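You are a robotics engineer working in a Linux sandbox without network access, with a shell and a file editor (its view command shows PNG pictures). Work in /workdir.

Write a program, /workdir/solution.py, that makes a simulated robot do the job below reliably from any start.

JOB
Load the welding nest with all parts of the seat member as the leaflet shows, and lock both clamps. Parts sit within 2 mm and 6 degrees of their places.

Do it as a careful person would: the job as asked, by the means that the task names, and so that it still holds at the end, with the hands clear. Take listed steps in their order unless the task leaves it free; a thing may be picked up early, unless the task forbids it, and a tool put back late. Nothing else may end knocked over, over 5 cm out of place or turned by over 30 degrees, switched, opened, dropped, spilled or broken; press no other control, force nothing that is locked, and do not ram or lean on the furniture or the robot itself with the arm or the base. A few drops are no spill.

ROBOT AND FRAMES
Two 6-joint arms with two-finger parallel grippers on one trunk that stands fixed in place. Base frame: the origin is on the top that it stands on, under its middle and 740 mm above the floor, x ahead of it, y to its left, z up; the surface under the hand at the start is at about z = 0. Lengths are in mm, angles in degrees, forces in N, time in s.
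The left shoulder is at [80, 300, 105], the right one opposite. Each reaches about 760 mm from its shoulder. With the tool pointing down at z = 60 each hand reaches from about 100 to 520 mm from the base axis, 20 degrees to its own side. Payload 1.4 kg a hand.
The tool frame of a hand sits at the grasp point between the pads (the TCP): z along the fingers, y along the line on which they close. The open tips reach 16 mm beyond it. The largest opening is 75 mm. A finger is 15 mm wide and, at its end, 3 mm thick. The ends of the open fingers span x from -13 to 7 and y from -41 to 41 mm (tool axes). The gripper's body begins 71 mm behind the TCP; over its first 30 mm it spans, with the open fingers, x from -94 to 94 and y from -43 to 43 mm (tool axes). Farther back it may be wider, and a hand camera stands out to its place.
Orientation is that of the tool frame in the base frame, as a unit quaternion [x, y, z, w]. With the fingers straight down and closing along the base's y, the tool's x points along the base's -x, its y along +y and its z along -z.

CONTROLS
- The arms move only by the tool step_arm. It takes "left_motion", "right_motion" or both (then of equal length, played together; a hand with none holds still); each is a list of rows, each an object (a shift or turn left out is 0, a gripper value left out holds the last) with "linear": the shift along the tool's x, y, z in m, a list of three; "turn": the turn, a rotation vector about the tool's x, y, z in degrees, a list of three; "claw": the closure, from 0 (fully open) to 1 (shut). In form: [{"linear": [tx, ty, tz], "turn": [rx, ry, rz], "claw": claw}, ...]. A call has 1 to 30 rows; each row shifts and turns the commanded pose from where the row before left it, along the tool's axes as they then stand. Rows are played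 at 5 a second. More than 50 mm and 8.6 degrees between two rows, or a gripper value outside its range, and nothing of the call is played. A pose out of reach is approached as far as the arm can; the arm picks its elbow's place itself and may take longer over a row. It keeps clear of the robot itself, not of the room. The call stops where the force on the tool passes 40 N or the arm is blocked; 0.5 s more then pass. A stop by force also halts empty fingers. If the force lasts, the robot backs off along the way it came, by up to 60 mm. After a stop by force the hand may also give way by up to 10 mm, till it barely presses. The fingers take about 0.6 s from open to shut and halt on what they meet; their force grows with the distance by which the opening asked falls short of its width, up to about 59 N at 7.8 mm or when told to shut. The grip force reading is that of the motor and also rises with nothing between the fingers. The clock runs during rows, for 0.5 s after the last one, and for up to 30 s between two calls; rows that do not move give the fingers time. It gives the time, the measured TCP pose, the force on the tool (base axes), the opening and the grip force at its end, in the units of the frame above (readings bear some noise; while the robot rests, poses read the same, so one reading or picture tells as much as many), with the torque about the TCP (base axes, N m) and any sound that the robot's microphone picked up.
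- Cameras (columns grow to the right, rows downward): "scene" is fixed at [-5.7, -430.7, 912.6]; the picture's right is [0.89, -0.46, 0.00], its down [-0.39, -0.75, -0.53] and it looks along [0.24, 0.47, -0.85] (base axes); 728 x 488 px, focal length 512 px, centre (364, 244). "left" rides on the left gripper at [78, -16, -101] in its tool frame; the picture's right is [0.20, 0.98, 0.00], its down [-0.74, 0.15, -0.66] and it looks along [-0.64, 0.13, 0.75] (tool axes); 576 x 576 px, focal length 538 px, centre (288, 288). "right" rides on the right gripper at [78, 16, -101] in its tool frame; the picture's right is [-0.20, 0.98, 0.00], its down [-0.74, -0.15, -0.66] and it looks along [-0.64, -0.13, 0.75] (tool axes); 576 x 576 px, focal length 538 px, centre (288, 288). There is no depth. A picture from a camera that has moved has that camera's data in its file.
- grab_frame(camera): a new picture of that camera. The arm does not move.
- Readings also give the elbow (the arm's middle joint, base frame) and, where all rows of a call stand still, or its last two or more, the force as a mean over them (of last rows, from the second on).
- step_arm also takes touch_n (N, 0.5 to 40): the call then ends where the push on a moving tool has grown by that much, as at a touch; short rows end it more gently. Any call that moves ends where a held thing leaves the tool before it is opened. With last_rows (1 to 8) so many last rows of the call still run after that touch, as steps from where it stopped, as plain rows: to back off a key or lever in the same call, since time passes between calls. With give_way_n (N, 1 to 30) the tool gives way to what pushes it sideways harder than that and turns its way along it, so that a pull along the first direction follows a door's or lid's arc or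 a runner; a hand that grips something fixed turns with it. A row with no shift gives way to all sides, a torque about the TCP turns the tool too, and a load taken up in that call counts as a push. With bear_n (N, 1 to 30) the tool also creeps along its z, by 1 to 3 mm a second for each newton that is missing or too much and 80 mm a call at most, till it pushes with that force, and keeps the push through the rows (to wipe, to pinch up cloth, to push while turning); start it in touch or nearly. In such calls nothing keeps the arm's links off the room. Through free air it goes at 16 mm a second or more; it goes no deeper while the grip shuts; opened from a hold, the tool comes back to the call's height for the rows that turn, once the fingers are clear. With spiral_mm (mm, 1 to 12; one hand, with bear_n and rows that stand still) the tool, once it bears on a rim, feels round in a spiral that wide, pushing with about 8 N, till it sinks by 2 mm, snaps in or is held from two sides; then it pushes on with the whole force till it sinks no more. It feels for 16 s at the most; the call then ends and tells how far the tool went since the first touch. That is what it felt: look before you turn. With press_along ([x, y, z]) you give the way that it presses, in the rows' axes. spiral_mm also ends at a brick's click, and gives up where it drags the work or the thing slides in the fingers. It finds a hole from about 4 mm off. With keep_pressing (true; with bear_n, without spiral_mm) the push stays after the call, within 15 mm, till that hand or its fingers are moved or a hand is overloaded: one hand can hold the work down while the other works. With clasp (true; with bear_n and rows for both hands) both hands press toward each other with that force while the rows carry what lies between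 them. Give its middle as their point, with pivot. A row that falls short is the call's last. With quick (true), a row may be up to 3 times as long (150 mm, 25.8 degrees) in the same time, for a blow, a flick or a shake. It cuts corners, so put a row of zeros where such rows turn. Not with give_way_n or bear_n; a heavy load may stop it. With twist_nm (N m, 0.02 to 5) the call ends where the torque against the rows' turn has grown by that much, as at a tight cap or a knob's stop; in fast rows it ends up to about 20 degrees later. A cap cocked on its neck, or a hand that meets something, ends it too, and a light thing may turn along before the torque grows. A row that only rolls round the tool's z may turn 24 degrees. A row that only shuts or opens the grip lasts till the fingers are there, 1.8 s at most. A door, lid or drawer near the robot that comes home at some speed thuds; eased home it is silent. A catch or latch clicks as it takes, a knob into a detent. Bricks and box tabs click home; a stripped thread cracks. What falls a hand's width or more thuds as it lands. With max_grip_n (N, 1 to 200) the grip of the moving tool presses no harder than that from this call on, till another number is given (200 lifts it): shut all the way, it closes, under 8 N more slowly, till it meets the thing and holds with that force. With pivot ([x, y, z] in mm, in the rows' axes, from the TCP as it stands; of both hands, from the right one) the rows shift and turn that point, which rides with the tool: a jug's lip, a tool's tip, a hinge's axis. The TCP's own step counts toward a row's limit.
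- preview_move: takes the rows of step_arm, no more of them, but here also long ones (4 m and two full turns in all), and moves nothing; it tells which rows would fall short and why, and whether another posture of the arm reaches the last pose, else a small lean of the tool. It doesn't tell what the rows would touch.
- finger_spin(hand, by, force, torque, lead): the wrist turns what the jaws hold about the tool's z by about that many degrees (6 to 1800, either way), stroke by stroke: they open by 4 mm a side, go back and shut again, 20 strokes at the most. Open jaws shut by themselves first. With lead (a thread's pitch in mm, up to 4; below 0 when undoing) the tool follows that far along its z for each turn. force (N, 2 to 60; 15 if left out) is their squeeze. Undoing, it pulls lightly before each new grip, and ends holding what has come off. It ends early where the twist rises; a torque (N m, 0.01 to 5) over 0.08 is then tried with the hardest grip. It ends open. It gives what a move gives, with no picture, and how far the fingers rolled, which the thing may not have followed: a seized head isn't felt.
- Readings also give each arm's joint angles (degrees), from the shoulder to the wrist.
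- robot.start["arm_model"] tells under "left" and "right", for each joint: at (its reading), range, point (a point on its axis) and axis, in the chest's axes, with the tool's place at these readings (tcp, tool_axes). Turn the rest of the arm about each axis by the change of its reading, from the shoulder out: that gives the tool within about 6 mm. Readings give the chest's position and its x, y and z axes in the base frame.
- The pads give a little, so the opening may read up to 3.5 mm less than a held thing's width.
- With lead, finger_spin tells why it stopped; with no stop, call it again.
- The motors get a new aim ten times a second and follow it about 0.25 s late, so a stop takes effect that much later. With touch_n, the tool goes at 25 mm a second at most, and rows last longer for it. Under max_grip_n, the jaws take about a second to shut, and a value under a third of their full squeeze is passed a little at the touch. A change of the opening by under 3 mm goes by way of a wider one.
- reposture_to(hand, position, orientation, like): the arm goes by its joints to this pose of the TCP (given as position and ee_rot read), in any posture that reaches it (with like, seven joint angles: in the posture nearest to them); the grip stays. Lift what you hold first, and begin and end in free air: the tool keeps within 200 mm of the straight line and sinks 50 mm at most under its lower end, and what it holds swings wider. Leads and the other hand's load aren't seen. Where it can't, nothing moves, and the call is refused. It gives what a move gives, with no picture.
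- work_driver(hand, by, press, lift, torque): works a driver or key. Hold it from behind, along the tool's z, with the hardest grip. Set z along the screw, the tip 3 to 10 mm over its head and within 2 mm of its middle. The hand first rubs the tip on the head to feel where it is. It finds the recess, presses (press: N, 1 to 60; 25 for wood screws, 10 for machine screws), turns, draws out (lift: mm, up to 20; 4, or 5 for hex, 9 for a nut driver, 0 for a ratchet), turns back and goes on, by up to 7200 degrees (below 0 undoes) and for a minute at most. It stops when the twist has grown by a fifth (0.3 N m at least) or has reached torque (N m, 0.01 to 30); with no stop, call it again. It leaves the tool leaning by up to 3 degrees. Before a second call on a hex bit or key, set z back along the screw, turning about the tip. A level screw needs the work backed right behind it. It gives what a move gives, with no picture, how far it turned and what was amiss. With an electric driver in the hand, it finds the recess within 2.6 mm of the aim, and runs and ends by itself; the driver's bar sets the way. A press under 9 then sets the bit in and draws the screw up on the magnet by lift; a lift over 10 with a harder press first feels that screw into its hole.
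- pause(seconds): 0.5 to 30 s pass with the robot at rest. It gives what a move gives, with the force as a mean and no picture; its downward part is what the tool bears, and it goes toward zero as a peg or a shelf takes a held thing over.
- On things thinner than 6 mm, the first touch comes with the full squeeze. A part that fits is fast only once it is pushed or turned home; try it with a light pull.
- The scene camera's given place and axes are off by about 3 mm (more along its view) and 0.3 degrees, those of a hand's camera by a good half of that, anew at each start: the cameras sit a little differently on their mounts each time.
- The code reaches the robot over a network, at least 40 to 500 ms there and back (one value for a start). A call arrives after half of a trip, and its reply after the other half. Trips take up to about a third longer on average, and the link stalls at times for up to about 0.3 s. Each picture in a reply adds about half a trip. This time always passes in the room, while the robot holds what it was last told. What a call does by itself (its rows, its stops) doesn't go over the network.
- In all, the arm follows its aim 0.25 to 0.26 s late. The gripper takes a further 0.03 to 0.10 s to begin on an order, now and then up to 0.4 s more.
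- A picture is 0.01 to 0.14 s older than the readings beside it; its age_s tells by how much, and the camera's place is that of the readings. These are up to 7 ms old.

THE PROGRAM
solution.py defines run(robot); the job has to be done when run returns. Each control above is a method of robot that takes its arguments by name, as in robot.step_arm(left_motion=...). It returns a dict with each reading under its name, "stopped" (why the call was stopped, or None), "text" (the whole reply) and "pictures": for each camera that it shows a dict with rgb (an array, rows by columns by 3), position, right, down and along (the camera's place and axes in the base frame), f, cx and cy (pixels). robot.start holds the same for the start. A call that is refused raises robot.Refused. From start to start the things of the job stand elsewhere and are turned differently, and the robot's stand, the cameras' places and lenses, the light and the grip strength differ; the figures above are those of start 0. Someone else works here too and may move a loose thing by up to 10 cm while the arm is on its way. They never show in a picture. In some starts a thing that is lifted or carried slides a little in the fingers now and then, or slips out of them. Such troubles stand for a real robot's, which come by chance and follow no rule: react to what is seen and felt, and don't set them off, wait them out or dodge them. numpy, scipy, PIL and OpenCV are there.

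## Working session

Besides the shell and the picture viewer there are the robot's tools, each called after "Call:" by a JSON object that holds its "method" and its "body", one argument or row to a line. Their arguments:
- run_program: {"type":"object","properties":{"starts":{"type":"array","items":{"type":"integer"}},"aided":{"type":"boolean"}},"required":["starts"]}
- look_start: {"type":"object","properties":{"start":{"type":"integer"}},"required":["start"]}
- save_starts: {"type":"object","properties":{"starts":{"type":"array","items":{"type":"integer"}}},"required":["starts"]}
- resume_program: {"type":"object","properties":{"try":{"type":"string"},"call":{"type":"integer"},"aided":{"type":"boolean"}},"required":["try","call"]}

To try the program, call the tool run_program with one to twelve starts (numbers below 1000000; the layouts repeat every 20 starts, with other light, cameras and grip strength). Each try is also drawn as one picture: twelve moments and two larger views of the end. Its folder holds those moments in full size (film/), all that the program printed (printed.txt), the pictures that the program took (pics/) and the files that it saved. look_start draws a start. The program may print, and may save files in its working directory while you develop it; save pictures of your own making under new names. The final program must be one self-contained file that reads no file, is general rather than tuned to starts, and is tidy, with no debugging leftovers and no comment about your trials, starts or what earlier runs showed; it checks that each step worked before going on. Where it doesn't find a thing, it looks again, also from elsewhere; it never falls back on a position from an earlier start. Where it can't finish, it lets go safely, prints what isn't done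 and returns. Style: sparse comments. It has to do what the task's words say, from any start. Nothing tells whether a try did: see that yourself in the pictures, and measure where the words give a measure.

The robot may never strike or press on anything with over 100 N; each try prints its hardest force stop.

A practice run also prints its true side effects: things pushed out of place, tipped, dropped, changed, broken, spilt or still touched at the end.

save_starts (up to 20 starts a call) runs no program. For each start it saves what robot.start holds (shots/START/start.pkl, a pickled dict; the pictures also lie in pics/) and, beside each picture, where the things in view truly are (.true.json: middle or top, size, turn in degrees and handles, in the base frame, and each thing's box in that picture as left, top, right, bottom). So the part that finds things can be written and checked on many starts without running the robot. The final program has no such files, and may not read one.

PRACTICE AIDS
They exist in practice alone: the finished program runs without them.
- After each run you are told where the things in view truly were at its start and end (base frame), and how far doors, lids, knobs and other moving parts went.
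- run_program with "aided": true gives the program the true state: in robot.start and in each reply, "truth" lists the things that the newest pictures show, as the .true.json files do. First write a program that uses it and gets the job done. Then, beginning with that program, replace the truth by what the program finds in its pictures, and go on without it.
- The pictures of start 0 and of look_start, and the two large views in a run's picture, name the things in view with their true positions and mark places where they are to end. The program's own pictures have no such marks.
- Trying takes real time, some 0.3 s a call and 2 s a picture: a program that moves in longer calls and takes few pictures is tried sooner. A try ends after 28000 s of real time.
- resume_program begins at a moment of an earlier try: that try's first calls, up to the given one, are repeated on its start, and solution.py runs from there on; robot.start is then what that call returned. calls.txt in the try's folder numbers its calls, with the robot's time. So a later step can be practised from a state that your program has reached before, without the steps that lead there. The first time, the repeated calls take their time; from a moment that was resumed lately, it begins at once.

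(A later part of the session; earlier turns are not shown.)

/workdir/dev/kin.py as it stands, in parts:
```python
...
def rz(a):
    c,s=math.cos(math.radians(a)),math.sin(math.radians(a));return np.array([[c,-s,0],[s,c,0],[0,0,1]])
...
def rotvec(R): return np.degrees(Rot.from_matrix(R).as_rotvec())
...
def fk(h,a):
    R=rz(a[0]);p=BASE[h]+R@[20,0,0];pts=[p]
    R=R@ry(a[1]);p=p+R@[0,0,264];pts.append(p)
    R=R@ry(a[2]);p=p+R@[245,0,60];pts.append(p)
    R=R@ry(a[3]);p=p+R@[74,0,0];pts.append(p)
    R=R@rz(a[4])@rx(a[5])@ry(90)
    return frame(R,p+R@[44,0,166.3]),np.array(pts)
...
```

```bash
cd /workdir; cat > dev/cal2.py <<'EOF'
from kin import *
import pickle
out=pickle.load(open('tmp/cal1.pkl','rb'))
def jac(h,q):
    T=fk(h,q)[0];return np.array([np.r_[(fk(h,q+d)[0][:3,3]-T[:3,3]),rotvec(fk(h,q+d)[0][:3,:3]@T[:3,:3].T)] for d in np.eye(6)*0.01]).T/0.01
W=np.array([1,1,1,4,4,4.])
for name,use in dict(off='o',offtool='ot',offb='ob',offbg='obg',offbgw='obgw',all='otbg',allw='otbgw').items():
    A=[];b=[]
    for k,(s,res) in enumerate(out.items()):
        for r in res:
            J=jac(r['h'],r['q']);a=np.zeros((6,15*6+9));R=r['T'][:3,:3]
            a[:,15*k:15*k+6]=J
            if 't' in use: a[:3,15*k+6:15*k+9]=R;a[3:,15*k+9:15*k+12]=R
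            if 'w' in use: a[:3,15*k+12:15*k+15]=np.eye(3)
            if 'b' in use: a[:,90:96]=J*np.clip((r['cmd']-r['q'])/np.array([.2,.5,.5,.5,.5,.5]),-1,1)
            if 'g' in use:
                T,p=fk(r['h'],r['q']);u=rz(r['q'][0])[:,0];c=np.array([(p[0]+p[1])/2,(p[1]+p[2])/2,(p[3]*2+T[:3,3])/3])@u;m=np.array([1.3,1,1.1])
                for j in range(3): a[:,96+j]=J[:,j+1]*(m[j:]*(c[j:]-p[j]@u)).sum()*.00981
            A.append(a*W[:,None]);b.append(W*np.r_[r['true'][:3,3]-r['T'][:3,3],rotvec(r['true'][:3,:3]@R.T)])
    A=np.vstack(A);b=np.concatenate(b);x=np.linalg.solve(A.T@A+np.eye(99)*.05,A.T@b)
    print(name,(A@x-b).reshape(-1,6).std(0)/W,x[90:])
    if name in('offbg','allw'):print(x[:90].reshape(6,15))
EOF
python3 dev/cal2.py
```

```text
off [0.85 0.89 0.8  0.31 0.24 0.18] [0. 0. 0. 0. 0. 0. 0. 0. 0.]
offtool [0.77 0.74 0.65 0.14 0.18 0.18] [0. 0. 0. 0. 0. 0. 0. 0. 0.]
offb [0.75 0.66 0.82 0.28 0.19 0.13] [-0.16 -0.08 -0.02 -0.11 -0.12 -0.02  0.    0.    0.  ]
offbg [0.72 0.62 0.82 0.28 0.19 0.13] [-0.16 -0.07 -0.03 -0.1  -0.12 -0.03 -0.03  0.25  0.81]
[[-0.04  0.02  0.11 -0.5   0.75 -0.63  0.    0.    0.    0.    0.    0.    0.    0.    0.  ]
 [-0.83 -1.99  1.05 -2.06  1.24  0.66  0.    0.    0.    0.    0.    0.    0.    0.    0.  ]
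 [-0.19 -0.93  0.67 -1.55  0.36  0.18  0.    0.    0.    0.    0.    0.    0.    0.    0.  ]
 [ 0.77  0.46 -0.54  0.11 -0.55 -0.79  0.    0.    0.    0.    0.    0.    0.    0.    0.  ]
 [-0.5   1.31 -0.86  0.8  -1.91 -1.56  0.    0.    0.    0.    0.    0.    0.    0.    0.  ]
 [-1.73  0.21 -0.17  0.41  1.73 -1.21  0.    0.    0.    0.    0.    0.    0.    0.    0.  ]]
offbgw [0.61 0.57 0.74 0.27 0.18 0.13] [-0.18 -0.08 -0.03 -0.1  -0.12 -0.03 -0.1   0.27  0.45]
all [0.58 0.51 0.55 0.08 0.14 0.13] [-0.16 -0.04 -0.02 -0.11 -0.11 -0.03  0.09  0.85  0.27]
allw [0.54 0.45 0.48 0.08 0.13 0.13] [-0.17 -0.04 -0.02 -0.1  -0.11 -0.03  0.09  0.72  0.23]
[[ 0.2   0.04 -3.46  0.99  0.32 -0.    0.95  1.01  3.22 -0.65 -0.1  -0.4  -1.7  -0.5  -1.52]
 [-0.51 -0.76 -1.55 -2.48  0.88  0.75  0.55  0.69 -1.22 -0.6   0.25  0.23 -6.01 -1.07  1.68]
 [-0.38 -0.5  -2.34 -0.71  0.8   0.08 -0.09 -0.03  1.37  0.79 -0.   -0.1  -1.44 -1.09 -0.34]
 [ 0.28 -0.27 -2.56  1.12 -1.04 -0.77  0.14  0.28  0.89 -0.85  0.04 -0.51  4.3   1.68 -1.2 ]
 [ 0.08 -0.11 -2.56  1.8  -1.43 -0.53  0.36 -0.75  1.94  0.67 -0.17 -0.44  6.59  1.77 -1.71]
 [-0.82 -0.18 -3.01  1.53  2.06 -0.18  0.79 -0.57  2.3   0.56 -0.13 -0.12  4.06 -3.41 -1.21]]
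```

```bash
cd /workdir/runs/005_start0/pics; python3 - <<'EOF'
import cv2,numpy as np
def g(f,x0,y0,w,h,s):
    i=cv2.imread(f)[::-1,::-1][y0:y0+h,x0:x0+w]
    i=(255*(i/255.)**0.75).astype(np.uint8)
    return cv2.resize(i,(500,500),interpolation=cv2.INTER_CUBIC)
a=[g('043_left.png',300,370,130,130,3),g('048_left.png',220,340,130,130,3),g('081_right.png',185,220,130,130,3)]
b=[g('097_right.png',135,150,130,130,3),g('077_right.png',255,355,100,100,3),g('086_right.png',215,330,105,105,3)]
cv2.imwrite('/workdir/tmp/m.png',np.vstack([np.hstack(a),np.hstack(b)]))
EOF
```

```text
(no output)
```

View /workdir/tmp/m.png

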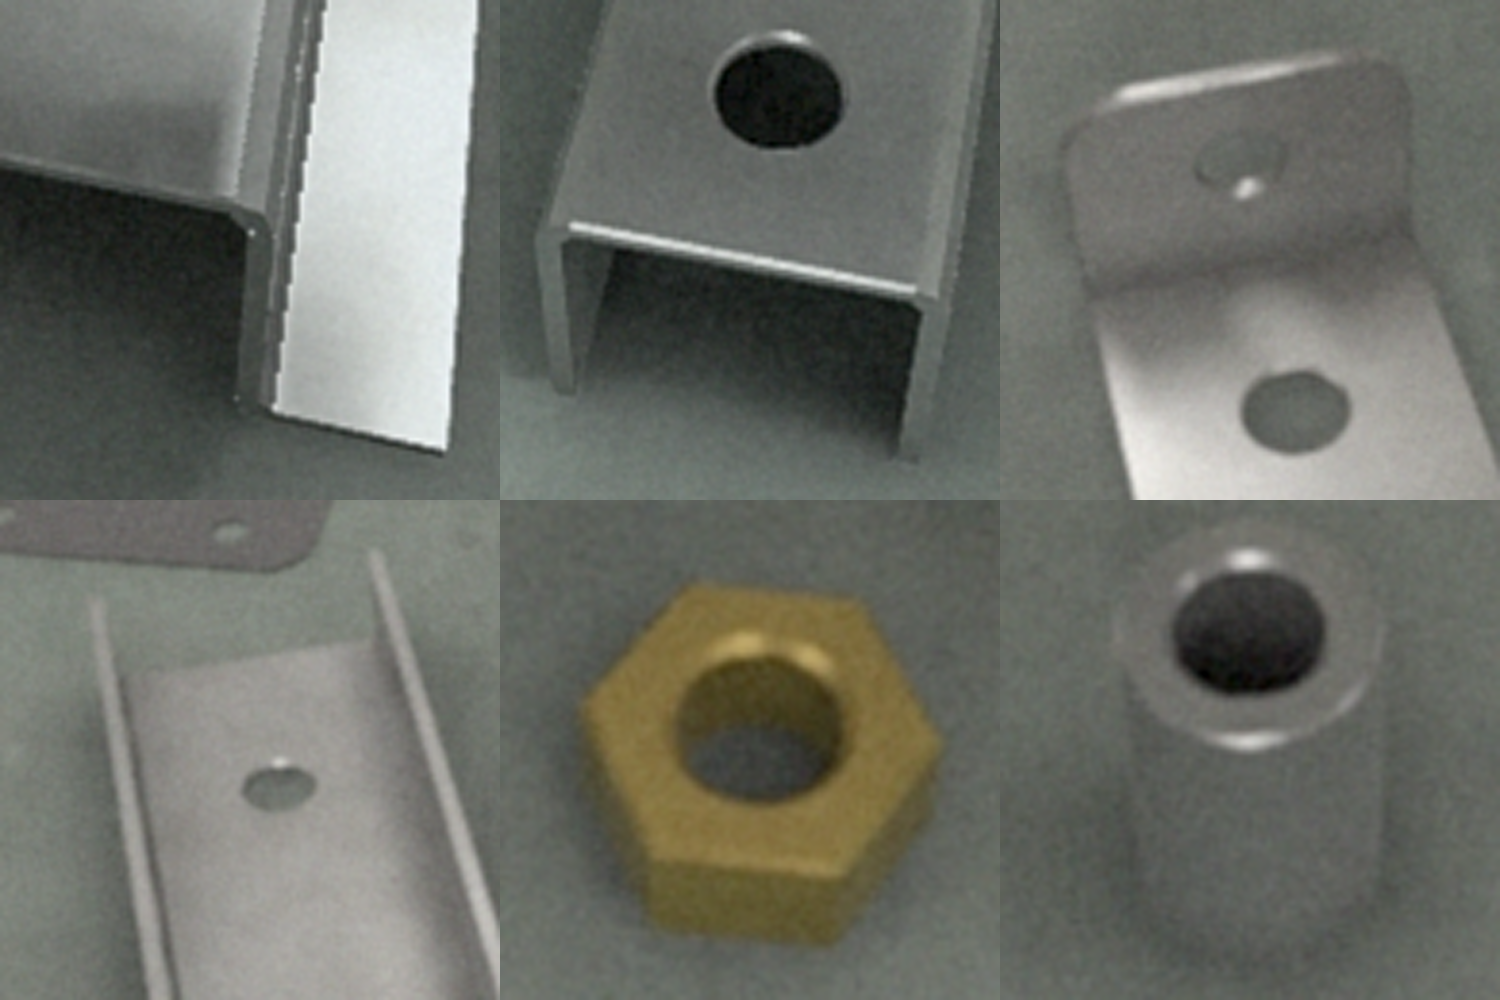

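```bash
cd /workdir; ls; ls dev src tmp runs; cat src/a_geom.py; cat src/b_models.py
```

```text
dev
pics
runs
shots
solution.py
src
start0
tmp
dev:
__pycache__
an1.py
ba0.py
cal1.py
cal2.py
dry.py
fing.py
fing2.py
fing3.py
fing4.py
kin.py
kin0.py
lib.py
mont.py
nestfit.py
nestfit2.py
pfit.py

runs:
002_start1
003_start0
004_start0
005_start0
006_start0
006_start11
006_start15
006_start3
006_start7
006_start9

src:
a_geom.py
b_models.py
c_vision.py

tmp:
cal1.pkl
m.png
m2.png
mask_left.npy
mask_right.npy
mean_left.png
mean_right.png
nestP.pkl
nestposes.pkl
sc0.png
sc1.png
sc2.png
sc3.png
sc4.png
tip_left.png
tip_right.png
"""Load the seat member into the welding nest and lock both clamps.

Lengths are in mm and angles in degrees; poses are 4 x 4 matrices.
"""
import itertools
import math

import cv2
import numpy as np
from scipy import ndimage
from scipy.spatial import ConvexHull
from scipy.spatial.transform import Rotation

cv2.setNumThreads(1)


# ---------------------------------------------------------------- geometry

def rx(a):
    c, s = math.cos(math.radians(a)), math.sin(math.radians(a))
    return np.array([[1, 0, 0], [0, c, -s], [0, s, c]])


def ry(a):
    c, s = math.cos(math.radians(a)), math.sin(math.radians(a))
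    return np.array([[c, 0, s], [0, 1, 0], [-s, 0, c]])


def rz(a):
    c, s = math.cos(math.radians(a)), math.sin(math.radians(a))
    return np.array([[c, -s, 0], [s, c, 0], [0, 0, 1]])


def rot(v):
    return Rotation.from_rotvec(np.radians(v)).as_matrix()


def rotvec(R):
    return np.degrees(Rotation.from_matrix(R).as_rotvec())


def frame(R=None, p=(0, 0, 0)):
    T = np.eye(4)
    if R is not None:
        T[:3, :3] = R
    T[:3, 3] = p
    return T


def shift(x, y, z):
    return frame(p=(x, y, z))


def inv(T):
    return frame(T[:3, :3].T, -T[:3, :3].T @ T[:3, 3])


def apply(T, points):
    return np.asarray(points, float) @ T[:3, :3].T + T[:3, 3]


def nudge(T, d):
    return T @ frame(rot(d[3:]), d[:3])


def gap(A, B):
    """The shift and turn, in A's axes, that take A to B."""
    D = inv(A) @ B
    return np.r_[D[:3, 3], rotvec(D[:3, :3])]


def yaw_of(T):
    return math.degrees(math.atan2(T[1, 0], T[0, 0]))


def wrap(a, period=360):
    return (a + period / 2) % period - period / 2


def norm(v, axis=None):
    return np.linalg.norm(v, axis=axis)


def unit(v):
    return v / (np.linalg.norm(v, axis=-1, keepdims=True) + 1e-12)


def box(x, y, z, bevel=0):
    corners = np.array(list(itertools.product(x, y, z)), float)
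    inward = bevel * np.sign(corners.mean(0) - corners)
    return np.vstack([corners + inward * (1 - axis) for axis in np.eye(3)]) if bevel else corners


def turned(profile, x=0, y=0, sides=16):
    a = np.arange(sides) * 2 * np.pi / sides
    return np.vstack([np.c_[x + r * np.cos(a), y + r * np.sin(a), np.full(sides, z)] for r, z in profile])


class Solid:
    """A convex piece with its face planes and edges."""

    def __init__(self, points, material, crease=55):
        hull = ConvexHull(points)
        self.points, self.material = points[hull.vertices], material
        self.planes = hull.equations[np.unique(hull.equations.round(4), axis=0, return_index=True)[1]]
        self.edges = []
        for face, (corners, others) in enumerate(zip(hull.simplices, hull.neighbors)):
            for k, other in enumerate(others):
                n1, n2 = hull.equations[face, :3], hull.equations[other, :3]
                if other > face and n1 @ n2 < 0.9999:
                    sharp = n1 @ n2 < math.cos(math.radians(crease))
                    self.edges.append(np.r_[points[corners[k - 1]], points[corners[k - 2]], n1, n2, sharp])


class Body:
    """Convex solids, and round holes given as (centre, normal, radius)."""

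    def __init__(self, solids, holes=()):
        self.solids = solids
        edges = [e for s in solids for e in s.edges]
        for centre, normal, radius in holes:
            side = np.cross(normal, (0, 1, 0))
            a = np.linspace(0, 2 * np.pi, 25)[:, None]
            ring = np.array(centre) + radius * (np.cos(a) * side + np.sin(a) * np.array([0, 1, 0]))
            edges += [np.r_[p, q, normal, normal, 1] for p, q in zip(ring, ring[1:])]
        self.edges = np.array(edges)
        self.points = np.vstack([s.points for s in solids])
        self.low, self.high = self.points.min(0), self.points.max(0)

    def distance(self, points):
        """A lower bound of each point's distance from the body; negative inside."""
        return np.min([(points @ s.planes[:, :3].T + s.planes[:, 3]).max(1) for s in self.solids], 0)
# ---------------------------------------------------------------- models

TABLE, STEEL, BLUE, COPPER, IRON, YELLOW, RED, ORANGE, BLACK = range(9)
TINTS = np.array([(-0.032, -0.012), (-0.004, -0.003), (-0.09, 0.16), (0.17, -0.19), (-0.006, -0.015),
                  (0.07, -0.28), (0.38, -0.17), (0.27, -0.34), (0, 0)])
SHEET = np.isin(np.arange(9), (STEEL, YELLOW))
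OPPONENT = np.array([(0.33, 1.2, -0.6), (0.34, -1.2, -0.6), (0.33, 0, 1.2)], np.float32)

MOUNTS = {'left': frame(rot((-34.36, -27.96, 74.71)), (77.5, -16.2, -101.3)),
          'right': frame(rot((-29.48, -36.25, 96.85)), (77.5, 16.2, -102.3))}
# Sections of a finger: z, front, back, inner face, outer face.
FINGER = ((14.6, 5.7, -6.3, 0, 2.9), (-14.3, 7.5, -31, 0.7, 6.5), (-52, 8.9, -57, 2.8, 20.8), (-71, 14, -60, 2.8, 24))


def make_fingers(width):
    rings = [[(f, i, z), (b, i, z), (b, i + 1, z), (f, o, z)] for z, f, b, i, o in FINGER]
    return Body([Solid((np.array(a + b) + (0, width / 2, 0)) * (1, side, 1), BLACK)
                 for side in (1, -1) for a, b in zip(rings, rings[1:])])
```

```bash
cd /workdir; cat src/c_vision.py; cat dev/lib.py; cat dev/mont.py
```

```text
# ---------------------------------------------------------------- fitting models to pictures

def chroma(rgb):
    rgb = np.asarray(rgb, np.float32)
    r, g, b = rgb[..., 0], rgb[..., 1], rgb[..., 2]
    return np.stack([r - g, b - (r + g) / 2], -1) / (r + g + b + 20)[..., None]


class View:
    """A picture with its camera, and the bodies that may hide things in it."""

    def __init__(self, picture, pose=None):
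        self.rgb = np.asarray(picture['rgb'], np.float32)
        self.height, self.width = self.rgb.shape[:2]
        self.f, self.centre = picture['f'], np.array([picture['cx'], picture['cy']]) - 0.5
        axes = Rotation.from_matrix(np.c_[picture['right'], picture['down'], picture['along']])
        self.pose = frame(axes.as_matrix(), picture['position']) if pose is None else pose
        self.blind = np.zeros((self.height, self.width), bool)
        self.cache = {}

    def project(self, points):
        local = (points - self.pose[:3, 3]) @ self.pose[:3, :3]
        return self.f * local[..., :2] / np.maximum(local[..., 2:], 1) + self.centre

    def rays(self, pixels):
        flat = (np.asarray(pixels, float) - self.centre) / self.f
        return flat @ self.pose[:3, :2].T + self.pose[:3, 2]

    def on_plane(self, pixels, z):
        rays = self.rays(pixels)
        return self.pose[:3, 3] + rays * (z - self.pose[2, 3]) / np.minimum(rays[..., 2:], -1e-3)

    def shows(self, pixels, border=4):
        u, v = np.rint(pixels).astype(int).T
        inside = (u >= border) & (v >= border) & (u < self.width - border) & (v < self.height - border)
        return inside & ~self.blind[v.clip(0, self.height - 1), u.clip(0, self.width - 1)]

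    def cast(self, pixels, bodies):
        """Depth and material of the first thing on each pixel's ray."""
        depth, material = np.full(len(pixels), 1e5), np.full(len(pixels), TABLE)
        rays = self.rays(pixels)
        u, v = pixels.T
        for body, T in bodies:
            eye, local = apply(inv(T), self.pose[:3, 3]), rays @ T[:3, :3]
            for solid in body.solids:
                outline = self.project(apply(T, solid.points))
                (u0, v0), (u1, v1) = outline.min(0), outline.max(0)
                near = np.flatnonzero((u >= u0) & (u <= u1) & (v >= v0) & (v <= v1))
                if not len(near):
                    continue
                slope = local[near] @ solid.planes[:, :3].T + 1e-12
                t = -(solid.planes[:, :3] @ eye + solid.planes[:, 3]) / slope
                enter, leave = np.where(slope < 0, t, 0).max(1), np.where(slope > 0, t, 1e6).min(1)
                hit = (enter < leave) & (enter < depth[near]) & (leave > 0)
                depth[near[hit]], material[near[hit]] = enter[hit], solid.material
        return depth, material

    def slopes(self, blur):
        """Steps of brightness and of the two chroma channels along columns and rows."""
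        if blur not in self.cache:
            soft = cv2.GaussianBlur(self.rgb, (0, 0), blur)
            layers = np.dstack([np.log(soft.sum(2) + 40), chroma(soft)])
            gain = 2.5 * math.hypot(blur, 1.0) / 8
            both = [cv2.Sobel(layers, cv2.CV_32F, k, 1 - k, scale=gain) for k in (1, 0)]
            self.cache[blur] = np.dstack(both) * ~self.blind[..., None]
        return self.cache[blur]


class Outline:
    """Points on the edges of a body that a view should show, with the colour step across each."""

    def __init__(self, view, body, T, others=(), spacing=5.0):
        self.view = view
        eye = apply(inv(T), view.pose[:3, 3])
        e = body.edges
        front = [((eye - e[:, :3]) * e[:, k:k + 3]).sum(1) > 0 for k in (6, 9)]
        e = e[(front[0] != front[1]) | (front[0] & (e[:, 12] > 0))]
        a, along = e[:, :3], e[:, 3:6] - e[:, :3]
        sight = a + along / 2 - eye
        length = np.minimum(view.f * norm(np.cross(along, sight), 1) / (sight ** 2).sum(1), 900)
        ends = np.cumsum(length)
        marks = np.arange(spacing / 2, ends[-1], spacing)
        which = np.searchsorted(ends, marks)
        points = a[which] + along[which] * (1 - (ends[which] - marks) / length[which])[:, None]
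        ahead = points + 0.1 * unit(along[which])
        pixels = view.project(apply(T, points))
        depth = (apply(T, points) - view.pose[:3, 3]) @ view.pose[:3, 2]
        keep = view.cast(pixels, [(body, T)])[0] > depth - 0.7
        self.possible = max(1, keep.sum())
        keep &= view.shows(pixels) & (depth > 30)
        keep[keep] = view.cast(pixels[keep], others)[0] > depth[keep] - 3
        points, ahead, pixels, depth = points[keep], ahead[keep], pixels[keep], depth[keep]
        normals = unit(view.project(apply(T, ahead)) - pixels)[:, ::-1] * (1, -1)
        beside = np.vstack([pixels + 1.5 * normals, pixels - 1.5 * normals])
        beyond, materials = (x.reshape(2, -1) for x in view.cast(beside, [(body, T), *others]))
        keep = (beyond.min(0) > depth - 25) & ((materials[0] != materials[1]) | SHEET[materials[0]])
        self.points, self.ahead, self.normals = points[keep], ahead[keep], normals[keep]
        self.materials = materials[:, keep]
        self.step = TINTS[self.materials[0]] - TINTS[self.materials[1]]
        size = norm(self.step, 1)
        self.probe = (self.step / np.maximum(size, 0.03)[:, None] ** 2).astype(np.float32)
        self.coloured = np.interp(size, [0, 0.02, 0.06, 0.1], [0, 0.35, 0.35, 0.9]).astype(np.float32)

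    def __len__(self):
        return len(self.points)

    def evidence(self, slopes, normals, pick=slice(None)):
        """How much the slopes (..., points, 6) look like each point's edge, from -1 to 1."""
        across = slopes[..., :3] * normals[:, :1] + slopes[..., 3:] * normals[:, 1:]
        along = slopes[..., 0] * normals[:, 1] - slopes[..., 3] * normals[:, 0]
        bright = np.maximum(np.abs(across[..., 0]) - np.abs(along), 0) ** 2
        tint = np.clip(1.6 * (across[..., 1] * self.probe[pick, 0] + across[..., 2] * self.probe[pick, 1]), -1, 1)
        return (1 - self.coloured[pick]) * bright / (bright + 0.005) + self.coloured[pick] * tint

    def scores(self, T, moves, blur, most=160):
        view = self.view
        pick = np.linspace(0, len(self) - 1, min(most, len(self))).astype(int)
        M = inv(view.pose) @ T
        turns = (M[:3, :3] @ rot(moves[:, 3:])).astype(np.float32)
        local = turns @ self.points[pick].T.astype(np.float32) + apply(M, moves[:, :3]).astype(np.float32)[..., None]
        scale = np.float32(view.f) / np.maximum(local[:, 2], 1)
        u = (local[:, 0] * scale + np.float32(view.centre[0] + 0.5)).astype(int).clip(0, view.width - 1)
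        v = (local[:, 1] * scale + np.float32(view.centre[1] + 0.5)).astype(int).clip(0, view.height - 1)
        slopes = view.slopes(blur).reshape(-1, 6).take(v * view.width + u, 0)
        return self.evidence(slopes, self.normals[pick].astype(np.float32), pick).mean(1)

    def match(self, T, reach):
        """Edges near each point: their offsets and weights, and how a nudge of T moves the point."""
        view = self.view
        pixels = view.project(apply(T, self.points))
        normals = unit(view.project(apply(T, self.ahead)) - pixels)[:, ::-1] * (1, -1)
        steps = np.arange(-reach, reach + 0.1, 0.5)
        grid = (pixels + steps[:, None, None] * normals).astype(np.float32)
        worth = self.evidence(cv2.remap(view.slopes(1.0), grid, None, cv2.INTER_LINEAR), normals)
        if 'soft' not in view.cache:
            view.cache['soft'] = cv2.GaussianBlur(view.rgb, (0, 0), 0.7) @ OPPONENT
        side = (1.5 * normals[:, ::-1] * (1, -1)).astype(np.float32)
        profile = sum(cv2.remap(view.cache['soft'], grid + k * side, None, cv2.INTER_CUBIC,
                                borderMode=cv2.BORDER_REPLICATE) for k in (-1, 0, 1))
        change = ndimage.gaussian_filter1d(profile, 1.0, 0, order=1, mode='nearest') ** 2
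        strength = np.sqrt(change[..., 0] * (1 - self.coloured) ** 2 + change[..., 1:].sum(2))
        before, here, after = strength[:-2], strength[1:-1], strength[2:]
        peak = (here > before) & (here >= after)
        offsets = steps[1:-1, None] + 0.25 * peak * (after - before) / np.maximum(2 * here - before - after, 1e-6)
        weights = peak * np.maximum(worth[1:-1], 0) ** 2 * np.sqrt(here / (strength.max(0) + 1e-6))
        moved = [view.project(apply(nudge(T, d), self.points)) for d in 0.01 * np.eye(6)]
        return offsets, weights, 100 * ((np.array(moved) - pixels) * normals).sum(2).T


class Fit:
    def __init__(self, pose, score=0.0, share=0.0, count=0, information=np.zeros((6, 6))):
        self.pose, self.score, self.share, self.count, self.information = pose, score, share, count, information


def nearest_edges(offsets, weights, expected, spread):
    odds = weights * np.exp(-0.5 * ((offsets - expected) / spread) ** 2)
    total = odds.sum(0) + 1e-9
    return (odds * offsets).sum(0) / total, total / (total + 0.08)


def polish(view, body, T, centre, stiffness, others=(), spacing=4.0):
    """Pull a nearly right pose onto the edges, against a spring that ties it to centre."""
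    for spreads in ((2.5, 2.0, 1.5, 1.2), (1.2, 0.9, 0.7, 0.7, 0.7)):
        outline = Outline(view, body, T, others, spacing)
        if len(outline) < 8:
            return Fit(T)
        offsets, weights, J = outline.match(T, 3 * math.ceil(spreads[0]))
        d, away = np.zeros(6), gap(centre, T)
        for spread in spreads:
            target, trust = nearest_edges(offsets, weights, J @ d, spread)
            weighted = J.T * trust / (0.7 ** 2 * max(1, trust.sum() / 60))
            information = weighted @ J
            d = np.linalg.solve(information + stiffness, weighted @ target - stiffness @ away)
        T = nudge(T, d)
    score = outline.scores(T, np.zeros((1, 6)), 1.0, 2000)[0]
    return Fit(T, math.sqrt(max(score, 0) * trust.mean()), len(outline) / outline.possible, len(outline), information)


def locate(view, body, T, spread, others=(), spacing=4.0, tries=1500, keep=3):
    """Find a body near pose T; spread is the covariance of T, or six standard deviations."""
    spread = np.asarray(spread, float)
    covariance = (np.diag(spread ** 2) if spread.ndim == 1 else spread) + 1e-6 * np.eye(6)
    root, stiffness = np.linalg.cholesky(covariance), np.linalg.inv(covariance)
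    outline = Outline(view, body, T, others, spacing)
    if len(outline) < 8:
        return Fit(T)
    pixels = view.project(apply(T, outline.points))
    flow = np.array([(view.project(apply(nudge(T, 0.01 * d), outline.points)) - pixels).ravel() for d in root.T]) * 100
    gains, ways = np.linalg.eigh(flow @ flow.T / len(outline))
    random = np.random.default_rng(0)
    draws = random.normal(size=(tries, 6)) * random.uniform(0.3, 1.6, (tries, 1))
    size = norm(pixels.std(0))
    for blur in [b for b in (5.0, 2.5) if b < min(math.sqrt(gains[-1]), size / 4)] + [1.0]:
        jitter = ways * np.minimum(0.6, 1.2 * blur / np.sqrt(np.abs(gains) + 1e-9))
        for _ in range(2):
            value = outline.scores(T, draws @ root.T, blur) - 0.002 * (draws ** 2).sum(1)
            best = distinct(draws[np.argsort(-value)[:200]], ways * np.sqrt(np.abs(gains)), 1.5 * blur, 12)
            draws = np.vstack([best, np.repeat(best, 30, 0) + random.normal(size=(30 * len(best), 6)) @ jitter.T])
    starts = distinct(best, ways * np.sqrt(np.abs(gains)), 3.0, keep)
    fits = [polish(view, body, nudge(T, root @ s), T, stiffness, others, spacing) for s in starts]
    return max(fits, key=lambda f: f.score - 0.002 * gap(T, f.pose) @ stiffness @ gap(T, f.pose))


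def distinct(draws, metric, apart, most):
    places, free, kept = draws @ metric, np.ones(len(draws), bool), []
    while free.any() and len(kept) < most:
        kept.append(free.argmax())
        free &= norm(places - places[kept[-1]], 1) > apart
    return draws[kept]
import os
os.environ['OPENBLAS_NUM_THREADS']='1'
import glob,pickle,sys,json,time
for _f in sorted(glob.glob('/workdir/src/*.py')): exec(compile(open(_f).read(),_f,'exec'))
np.set_printoptions(precision=2,suppress=True,linewidth=190)
from mont import mont
def draw(view,items,scale=1,others=(),gamma=0.7,spacing=3,flip=True):
    im=(255*(view.rgb/255)**gamma).astype(np.uint8)[...,::-1].copy()
    e=view.blind^ndimage.binary_erosion(view.blind); im[e]=(255,100,0)
    im=cv2.resize(im,None,fx=scale,fy=scale,interpolation=cv2.INTER_CUBIC)
    cols=[(0,255,0),(0,0,255),(255,0,255),(0,255,255),(255,255,0)]
    for k,(b,T) in enumerate(items):
        o=Outline(view,b,T,list(others)+[x for x in items if x[1] is not T],spacing)
        for u,v in (view.project(apply(T,o.points))+0.5)*scale:
            if 0<=u<im.shape[1] and 0<=v<im.shape[0]: im[int(v),int(u)]=cols[k%5]
    return im[::-1,::-1].copy() if flip and view.width==view.height else im
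import sys,cv2,numpy as np
def mont(ims,cols,out=None):
    h=max(i.shape[0] for i in ims);w=max(i.shape[1] for i in ims)
    rows=(len(ims)+cols-1)//cols
    M=np.zeros((rows*h,cols*w,3),np.uint8)
    for k,i in enumerate(ims): M[k//cols*h:k//cols*h+i.shape[0],k%cols*w:k%cols*w+i.shape[1]]=i
    if out: cv2.imwrite(out,M)
    return M
if __name__=='__main__':
    out,cols,scale,flip=sys.argv[1],int(sys.argv[2]),float(sys.argv[3]),int(sys.argv[4])
    ims=[]
    for f in sys.argv[5:]:
        i=cv2.imread(f)
        if flip and 'scene' not in f: i=i[::-1,::-1]
        i=cv2.resize(i,None,fx=scale,fy=scale,interpolation=cv2.INTER_AREA if scale<1 else cv2.INTER_CUBIC)
        cv2.putText(i,f.split('/')[-1][:-4],(3,14),0,0.45,(0,255,255),1);ims.append(i)
    mont(ims,cols,out)
```

```bash
cd /workdir; cat dev/kin.py; cat dev/pfit.py; cat dev/nestfit.py; cat dev/cal1.py
```

```text
import numpy as np, math
from scipy.spatial.transform import Rotation as Rot
np.set_printoptions(precision=2,suppress=True,linewidth=170)
DOWN=np.diag([-1.,1,-1])
BASE={'left':np.array([60.,300,105]),'right':np.array([60.,-300,105])}
LIM={'left':np.array([[-173,148],[-88,118],[-88,85],[-88,88],[-88,88],[-118,118.]]),'right':np.array([[-148,173],[-88,118],[-88,85],[-88,88],[-88,88],[-118,118.]])}
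def rx(a):
    c,s=math.cos(math.radians(a)),math.sin(math.radians(a));return np.array([[1,0,0],[0,c,-s],[0,s,c]])
def ry(a):
    c,s=math.cos(math.radians(a)),math.sin(math.radians(a));return np.array([[c,0,s],[0,1,0],[-s,0,c]])
def rz(a):
    c,s=math.cos(math.radians(a)),math.sin(math.radians(a));return np.array([[c,-s,0],[s,c,0],[0,0,1]])
def frame(R=np.eye(3),p=(0,0,0)):
    T=np.eye(4);T[:3,:3]=R;T[:3,3]=p;return T
def rotvec(R): return np.degrees(Rot.from_matrix(R).as_rotvec())
def rot(v): return Rot.from_rotvec(np.radians(v)).as_matrix()
def canon(h,q):
    s=-1 if h=='left' else 1
    return np.array([s*q[0],q[1],q[3]-90,q[4],-s*(q[5]-90),s*q[6]])
def fk(h,a):
    R=rz(a[0]);p=BASE[h]+R@[20,0,0];pts=[p]
    R=R@ry(a[1]);p=p+R@[0,0,264];pts.append(p)
    R=R@ry(a[2]);p=p+R@[245,0,60];pts.append(p)
    R=R@ry(a[3]);p=p+R@[74,0,0];pts.append(p)
    R=R@rz(a[4])@rx(a[5])@ry(90)
    return frame(R,p+R@[44,0,166.3]),np.array(pts)
def ik(h,T):
    R=T[:3,:3];w=T[:3,3]-R@[44,0,166.3]-BASE[h]
    a1=math.degrees(math.atan2(w[1],w[0]))
    M=rz(-a1)@R@ry(-90)
    pitch=math.degrees(math.atan2(-M[2,0],M[0,0]))
    a5=math.degrees(math.asin(max(-1,min(1,M[1,0]))))
    a6=math.degrees(math.atan2(-M[1,2],M[1,1]))
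    r=math.hypot(w[0],w[1])-20-74*math.cos(math.radians(pitch));z=w[2]+74*math.sin(math.radians(pitch))
    L=math.hypot(245,60);d=math.hypot(r,z)
    if not 20<d<264+L-0.5: return None
    a2=math.degrees(math.atan2(r,z)-math.acos((264**2+d*d-L*L)/(2*264*d)))
    a3=90-math.degrees(math.acos((264**2+L*L-d*d)/(2*264*L)))+math.degrees(math.atan2(60,245))
    return np.array([a1,a2,a3,pitch-a2-a3,a5,a6])
def margin(h,T):
    a=ik(h,T)
    return -99 if a is None else min((a-LIM[h][:,0]).min(),(LIM[h][:,1]-a).min())
def tool(p,yaw=0,pitch=0): return frame(rz(yaw)@ry(-pitch)@DOWN,p)
def rows_to(A,B,step=35,astep=7):
    rv=rotvec(A[:3,:3].T@B[:3,:3]);d=B[:3,3]-A[:3,3]
    n=int(max(1,np.ceil(np.linalg.norm(d)/step),np.ceil(np.linalg.norm(rv)/astep)))
    Ts=[frame(A[:3,:3]@rot(rv*i/n),A[:3,3]+d*i/n) for i in range(n+1)]
    return [{'linear':list(T[:3,:3].T@d/n/1000),'turn':list(rv/n)} for T in Ts[:-1]],Ts[1:]
class Arm:
    def __init__(s,robot,h):
        s.robot,s.h=robot,h;s.r=robot.start;s.cmd=s.meas()
    def meas(s): return frame(Rot.from_quat(s.r[s.h+'_ee_rot']).as_matrix(),s.r[s.h+'_position'])
    def go(s,T,step=35,claw=None,still=0,**kw):
        rows,Ts=rows_to(s.cmd,T,step)
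        assert min(margin(s.h,x) for x in Ts)>0,[ik(s.h,x) for x in Ts]
        if claw is not None: rows[0]['claw']=claw
        rows+=[{}]*still
        for i in range(0,len(rows),30):
            s.r=s.robot.step_arm(**{s.h+'_motion':rows[i:i+30]},**kw)
            if s.r['stopped']: break
        s.cmd=T;M=s.meas()
        print('t',s.r['clock'],'cmd',T[:3,3],'err',M[:3,3]-T[:3,3],rotvec(M[:3,:3]@T[:3,:3].T),'dq',canon(s.h,s.r[s.h+'_joint angles'])-ik(s.h,T),'F',s.r[s.h+'_wrist_force'],'w',s.r[s.h+'_width'],s.r['stopped'])
        if s.r['stopped'] and 'commanded pose is now' in s.r['stopped']: s.cmd=M
        return s.r
    def look(s):
        return s.robot.grab_frame(camera=s.h)['pictures'][s.h]
if __name__=='__main__':
    a=canon('left',[17.3, 22.2, 0.0, 79.3, 84.9, 94.4, 15.5]);T,_=fk('left',a);print(T,a,ik('left',T))
    for pitch in (0,10,20,30,45):
      for yaw in (0,90):
        print('pitch',pitch,'roll',yaw)
        out=[]
        for r in range(60,700,40):
            zs=[z for z in range(0,500,5) if margin('left',frame(ry(-pitch)@rz(yaw)@DOWN,[60+r,300,z]))>1]
            out.append(f'{r}:{zs[0]}-{zs[-1]}' if zs else '')
        print(' '.join(out))
class JArm(Arm):
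    def goq(s,q,still=0,claw=None,step=40,**kw):
        q0=ik(s.h,s.cmd);n=1
        while True:
            Ts=[fk(s.h,q0+(q-q0)*i/n)[0] for i in range(n+1)]
            Ds=[np.linalg.inv(a)@b for a,b in zip(Ts,Ts[1:])]
            if all(np.linalg.norm(D[:3,3])<step and np.linalg.norm(rotvec(D[:3,:3]))<8 for D in Ds):break
            n+=1
        assert min(margin(s.h,x) for x in Ts)>0,(s.h,q)
        rows=[{'linear':list(D[:3,3]/1000),'turn':list(rotvec(D[:3,:3]))} for D in Ds]
        if claw is not None: rows[0]['claw']=claw
        rows+=[{}]*still
        for i in range(0,len(rows),30):
            s.r=s.robot.step_arm(**{s.h+'_motion':rows[i:i+30]},**kw)
            if s.r['stopped'] or 'short' in s.r['text']: print(s.r['text'])
        s.cmd=Ts[-1];return s.r
    def q(s): return canon(s.h,s.r[s.h+'_joint angles'])
from lib import *
def pfit(make,P,views,poses,fixed=(),spreads=(6,4,3,2,1.5,1,0.7,0.7),others=None,pose_sd=np.ones(6)*30,eps=0.2,psd=3,args=None,group=None,anchor=0.0):
    P0=dict(P);P=dict(P);keys=[k for k in P if k not in fixed];n=len(keys);poses=list(poses);first=list(poses)
    args=args or [()]*len(views);group=group or list(range(len(views)))
    for sp in spreads:
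        BB={a:(make(P,*a),[make({**P,k:P[k]+eps},*a) for k in keys]) for a in set(args)}
        N=n+6*len(poses);H=np.diag(np.r_[np.ones(n)/psd**2,np.tile(1/np.asarray(pose_sd,float)**2,len(poses))]);st=[]
        g=-H@np.r_[[anchor*(P[k]-P0[k]) for k in keys],np.ravel([gap(a,b) for a,b in zip(first,poses)])]
        for vi,v in enumerate(views):
            i=group[vi];T=poses[i];B,Bs=BB[args[vi]]
            ot=others(vi,T) if others else ()
            o=Outline(v,B,T,ot,3)
            if len(o)<8: continue
            off,w,J=o.match(T,int(3*sp)+1);tg,tr=nearest_edges(off,w,0,sp)
            px=v.project(apply(T,o.points));A=np.zeros((len(o),N));A[:,n+6*i:n+6*i+6]=J
            tan=unit(o.ahead-o.points);eye=apply(inv(T),v.pose[:3,3])
            for j,b in enumerate(Bs):
                e=b.edges;fr=[((eye-e[:,:3])*e[:,k:k+3]).sum(1)>0 for k in(6,9)];e=e[(fr[0]!=fr[1])|(fr[0]&(e[:,12]>0))]
                a,d=e[:,:3],e[:,3:6]-e[:,:3];t=np.clip((o.points@d.T-(a*d).sum(1))/(d*d).sum(1),0,1)
                q=a+t[...,None]*d;dist=norm(q-o.points[:,None],2)+3*(1-np.abs(tan@unit(d).T));k=dist.argmin(1);r=np.arange(len(k))
                A[:,j]=((v.project(apply(T,q[r,k]))-px)*o.normals).sum(1)/eps*(dist[r,k]<3)
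            wt=tr/sp**2/max(1,tr.sum()/100)
            H+=(A.T*wt)@A;g+=(A.T*wt)@tg;st.append((tr.mean(),np.sqrt((tr*tg**2).sum()/tr.sum())))
        x=np.linalg.solve(H,g)
        for j,k in enumerate(keys):P[k]+=float(np.clip(x[j],-3,3))
        poses=[nudge(T,x[n+6*i:n+6*i+6]) for i,T in enumerate(poses)]
        print(sp,np.mean(st,0),end='; ',flush=True)
    print('\n'+', '.join(f'{k}={P[k]:.2f}' for k in P))
    return P,poses
from lib import *
from scipy.optimize import least_squares
P0=dict(x0=-70,x1=110,py=135,pz=12,pb=1.2,bz=26,bb=2,cx=43,cy0=46,cy1=62,sx=43,sy0=92,sy1=108,pr=5,ptz=75,ptr=1.8,ptop=87.5,p1=28,p2=80,cr=8,cz=26,kx0=60,kx1=98,kw=17,kz=70,kb=2,wx0=-59,wx1=99,wy=124,wr=7.5,wz=13.5)
def nest(p):
    g=type('g',(),p)
    S=[Solid(box((g.x0,g.x1),(-g.py,g.py),(0,g.pz),g.pb),BLUE)]
    for s in(-1,1):
        S+=[Solid(box((-g.cx,g.cx),(s*g.cy0,s*g.cy1),(g.pz,g.bz),g.bb),COPPER),Solid(box((-g.sx,g.sx),(s*g.sy0,s*g.sy1),(g.pz,g.bz),g.bb),IRON),
            Solid(box((g.kx0,g.kx1),(s*54-g.kw,s*54+g.kw),(g.pz,g.kz),g.kb),IRON)]
        for y in(g.p1,g.p2):
            S+=[Solid(turned([(g.pr,20),(g.pr,g.ptz),(g.ptr,g.ptop)],0,s*y),IRON),Solid(turned([(g.cr,g.pz),(g.cr,g.cz)],0,s*y),IRON)]
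        for x in(g.wx0,g.wx1): S+=[Solid(turned([(g.wr,g.pz),(g.wr,g.wz)],x,s*g.wy),IRON)]
    return Body(S)
def darkmask(v):
    pass
if __name__=='__main__':
    log=pickle.load(open('runs/005_start0/log.pkl','rb'))
    for h in ('left','right'):
        st=np.array([l[1]['rgb'] for l in log if l[0]==h and l[2][h+'_width']>74]).astype(float)
        sd=cv2.GaussianBlur(st.mean(3).mean(0),(0,0),1)
        cv2.imwrite(f'tmp/mean_{h}.png',sd*2.5)
        np.save(f'tmp/mask_{h}.npy',ndimage.binary_dilation(sd<(50 if h=='left' else 62),iterations=5))
    ims=[];out=[]
    B=nest(P0)
    for i in [2,3,4,5,6,7,8,9,10,11,12,23,24,25]:
        v=View(log[i][1]);v.blind=np.load(f'tmp/mask_{log[i][0]}.npy')
        t=time.time();f=locate(v,B,shift(315,100,0),[6,6,6,2,2,2],tries=3000);print(i,gap(shift(315,100,0),f.pose),round(f.score,2),f.count,round(time.time()-t,2))
        ims.append(draw(v,[(B,f.pose)]));out.append((i,f.pose))
    mont(ims[:9],3,'tmp/m.png');pickle.dump(out,open('tmp/nestposes.pkl','wb'))
from nestfit import *
from pfit import pfit
import kin
P,_=pickle.load(open('tmp/nestP.pkl','rb'));B=nest(P)
def hview(p,mount,w,Ttool):
    v=View(p,mount);m=np.zeros((576,576),np.uint8)
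    for s in make_fingers(w).solids: cv2.fillConvexPoly(m,cv2.convexHull(np.rint(v.project(s.points)).astype(np.int32)),1)
    m[500:]=1
    v.blind=cv2.dilate(m,np.ones((13,13)))>0;v.pose=Ttool@mount;return v
if __name__=='__main__':
  out={}
  for s in (0,3,7,9,11,15):
    log=pickle.load(open(f'runs/006_start{s}/log.pkl','rb'));res=[]
    l=[l for l in log if l['tag']=='finger'][0];h=l['h']
    v=View(l['pic'],MOUNTS[h]);v.blind[400:]=True
    f=locate(v,make_fingers(75),np.eye(4),[1.5,1.5,1.5,.1,.1,.1]);mount=inv(f.pose)@MOUNTS[h]
    for i,l in enumerate(log):
        if l['tag'] in('scene','finger') or l['pic'] is None: continue
        r=l['r'];T=frame(Rotation.from_quat(r[h+'_ee_rot']).as_matrix(),r[h+'_position'])
        v=hview(l['pic'],mount,75,T);N=shift(*l['nest'])
        f=locate(v,B,N,[7,7,7,2.5,2.5,2.5],tries=4000)
        f=polish(v,B,f.pose,f.pose,np.eye(6)*.01)
        true=N@inv(f.pose)@T
        res.append(dict(i=i,tag=l['tag'],T=T,true=true,q=kin.canon(h,r[h+'_joint angles']),cmd=l['cmd'],score=f.score,N=N,mount=mount,h=h,info=f.information))
    out[s]=res
    print(s,np.array([r['score'] for r in res]))
    E=np.array([np.r_[r['true'][:3,3]-r['T'][:3,3],rotvec(r['true'][:3,:3]@r['T'][:3,:3].T)] for r in res])
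    print(' nest',np.median(E[:22],0),E[:22].std(0),'step',E[22:].std(0))
    if s in(0,7): print(E[22:]-E[22])
  pickle.dump(out,open('tmp/cal1.pkl','wb'))
```

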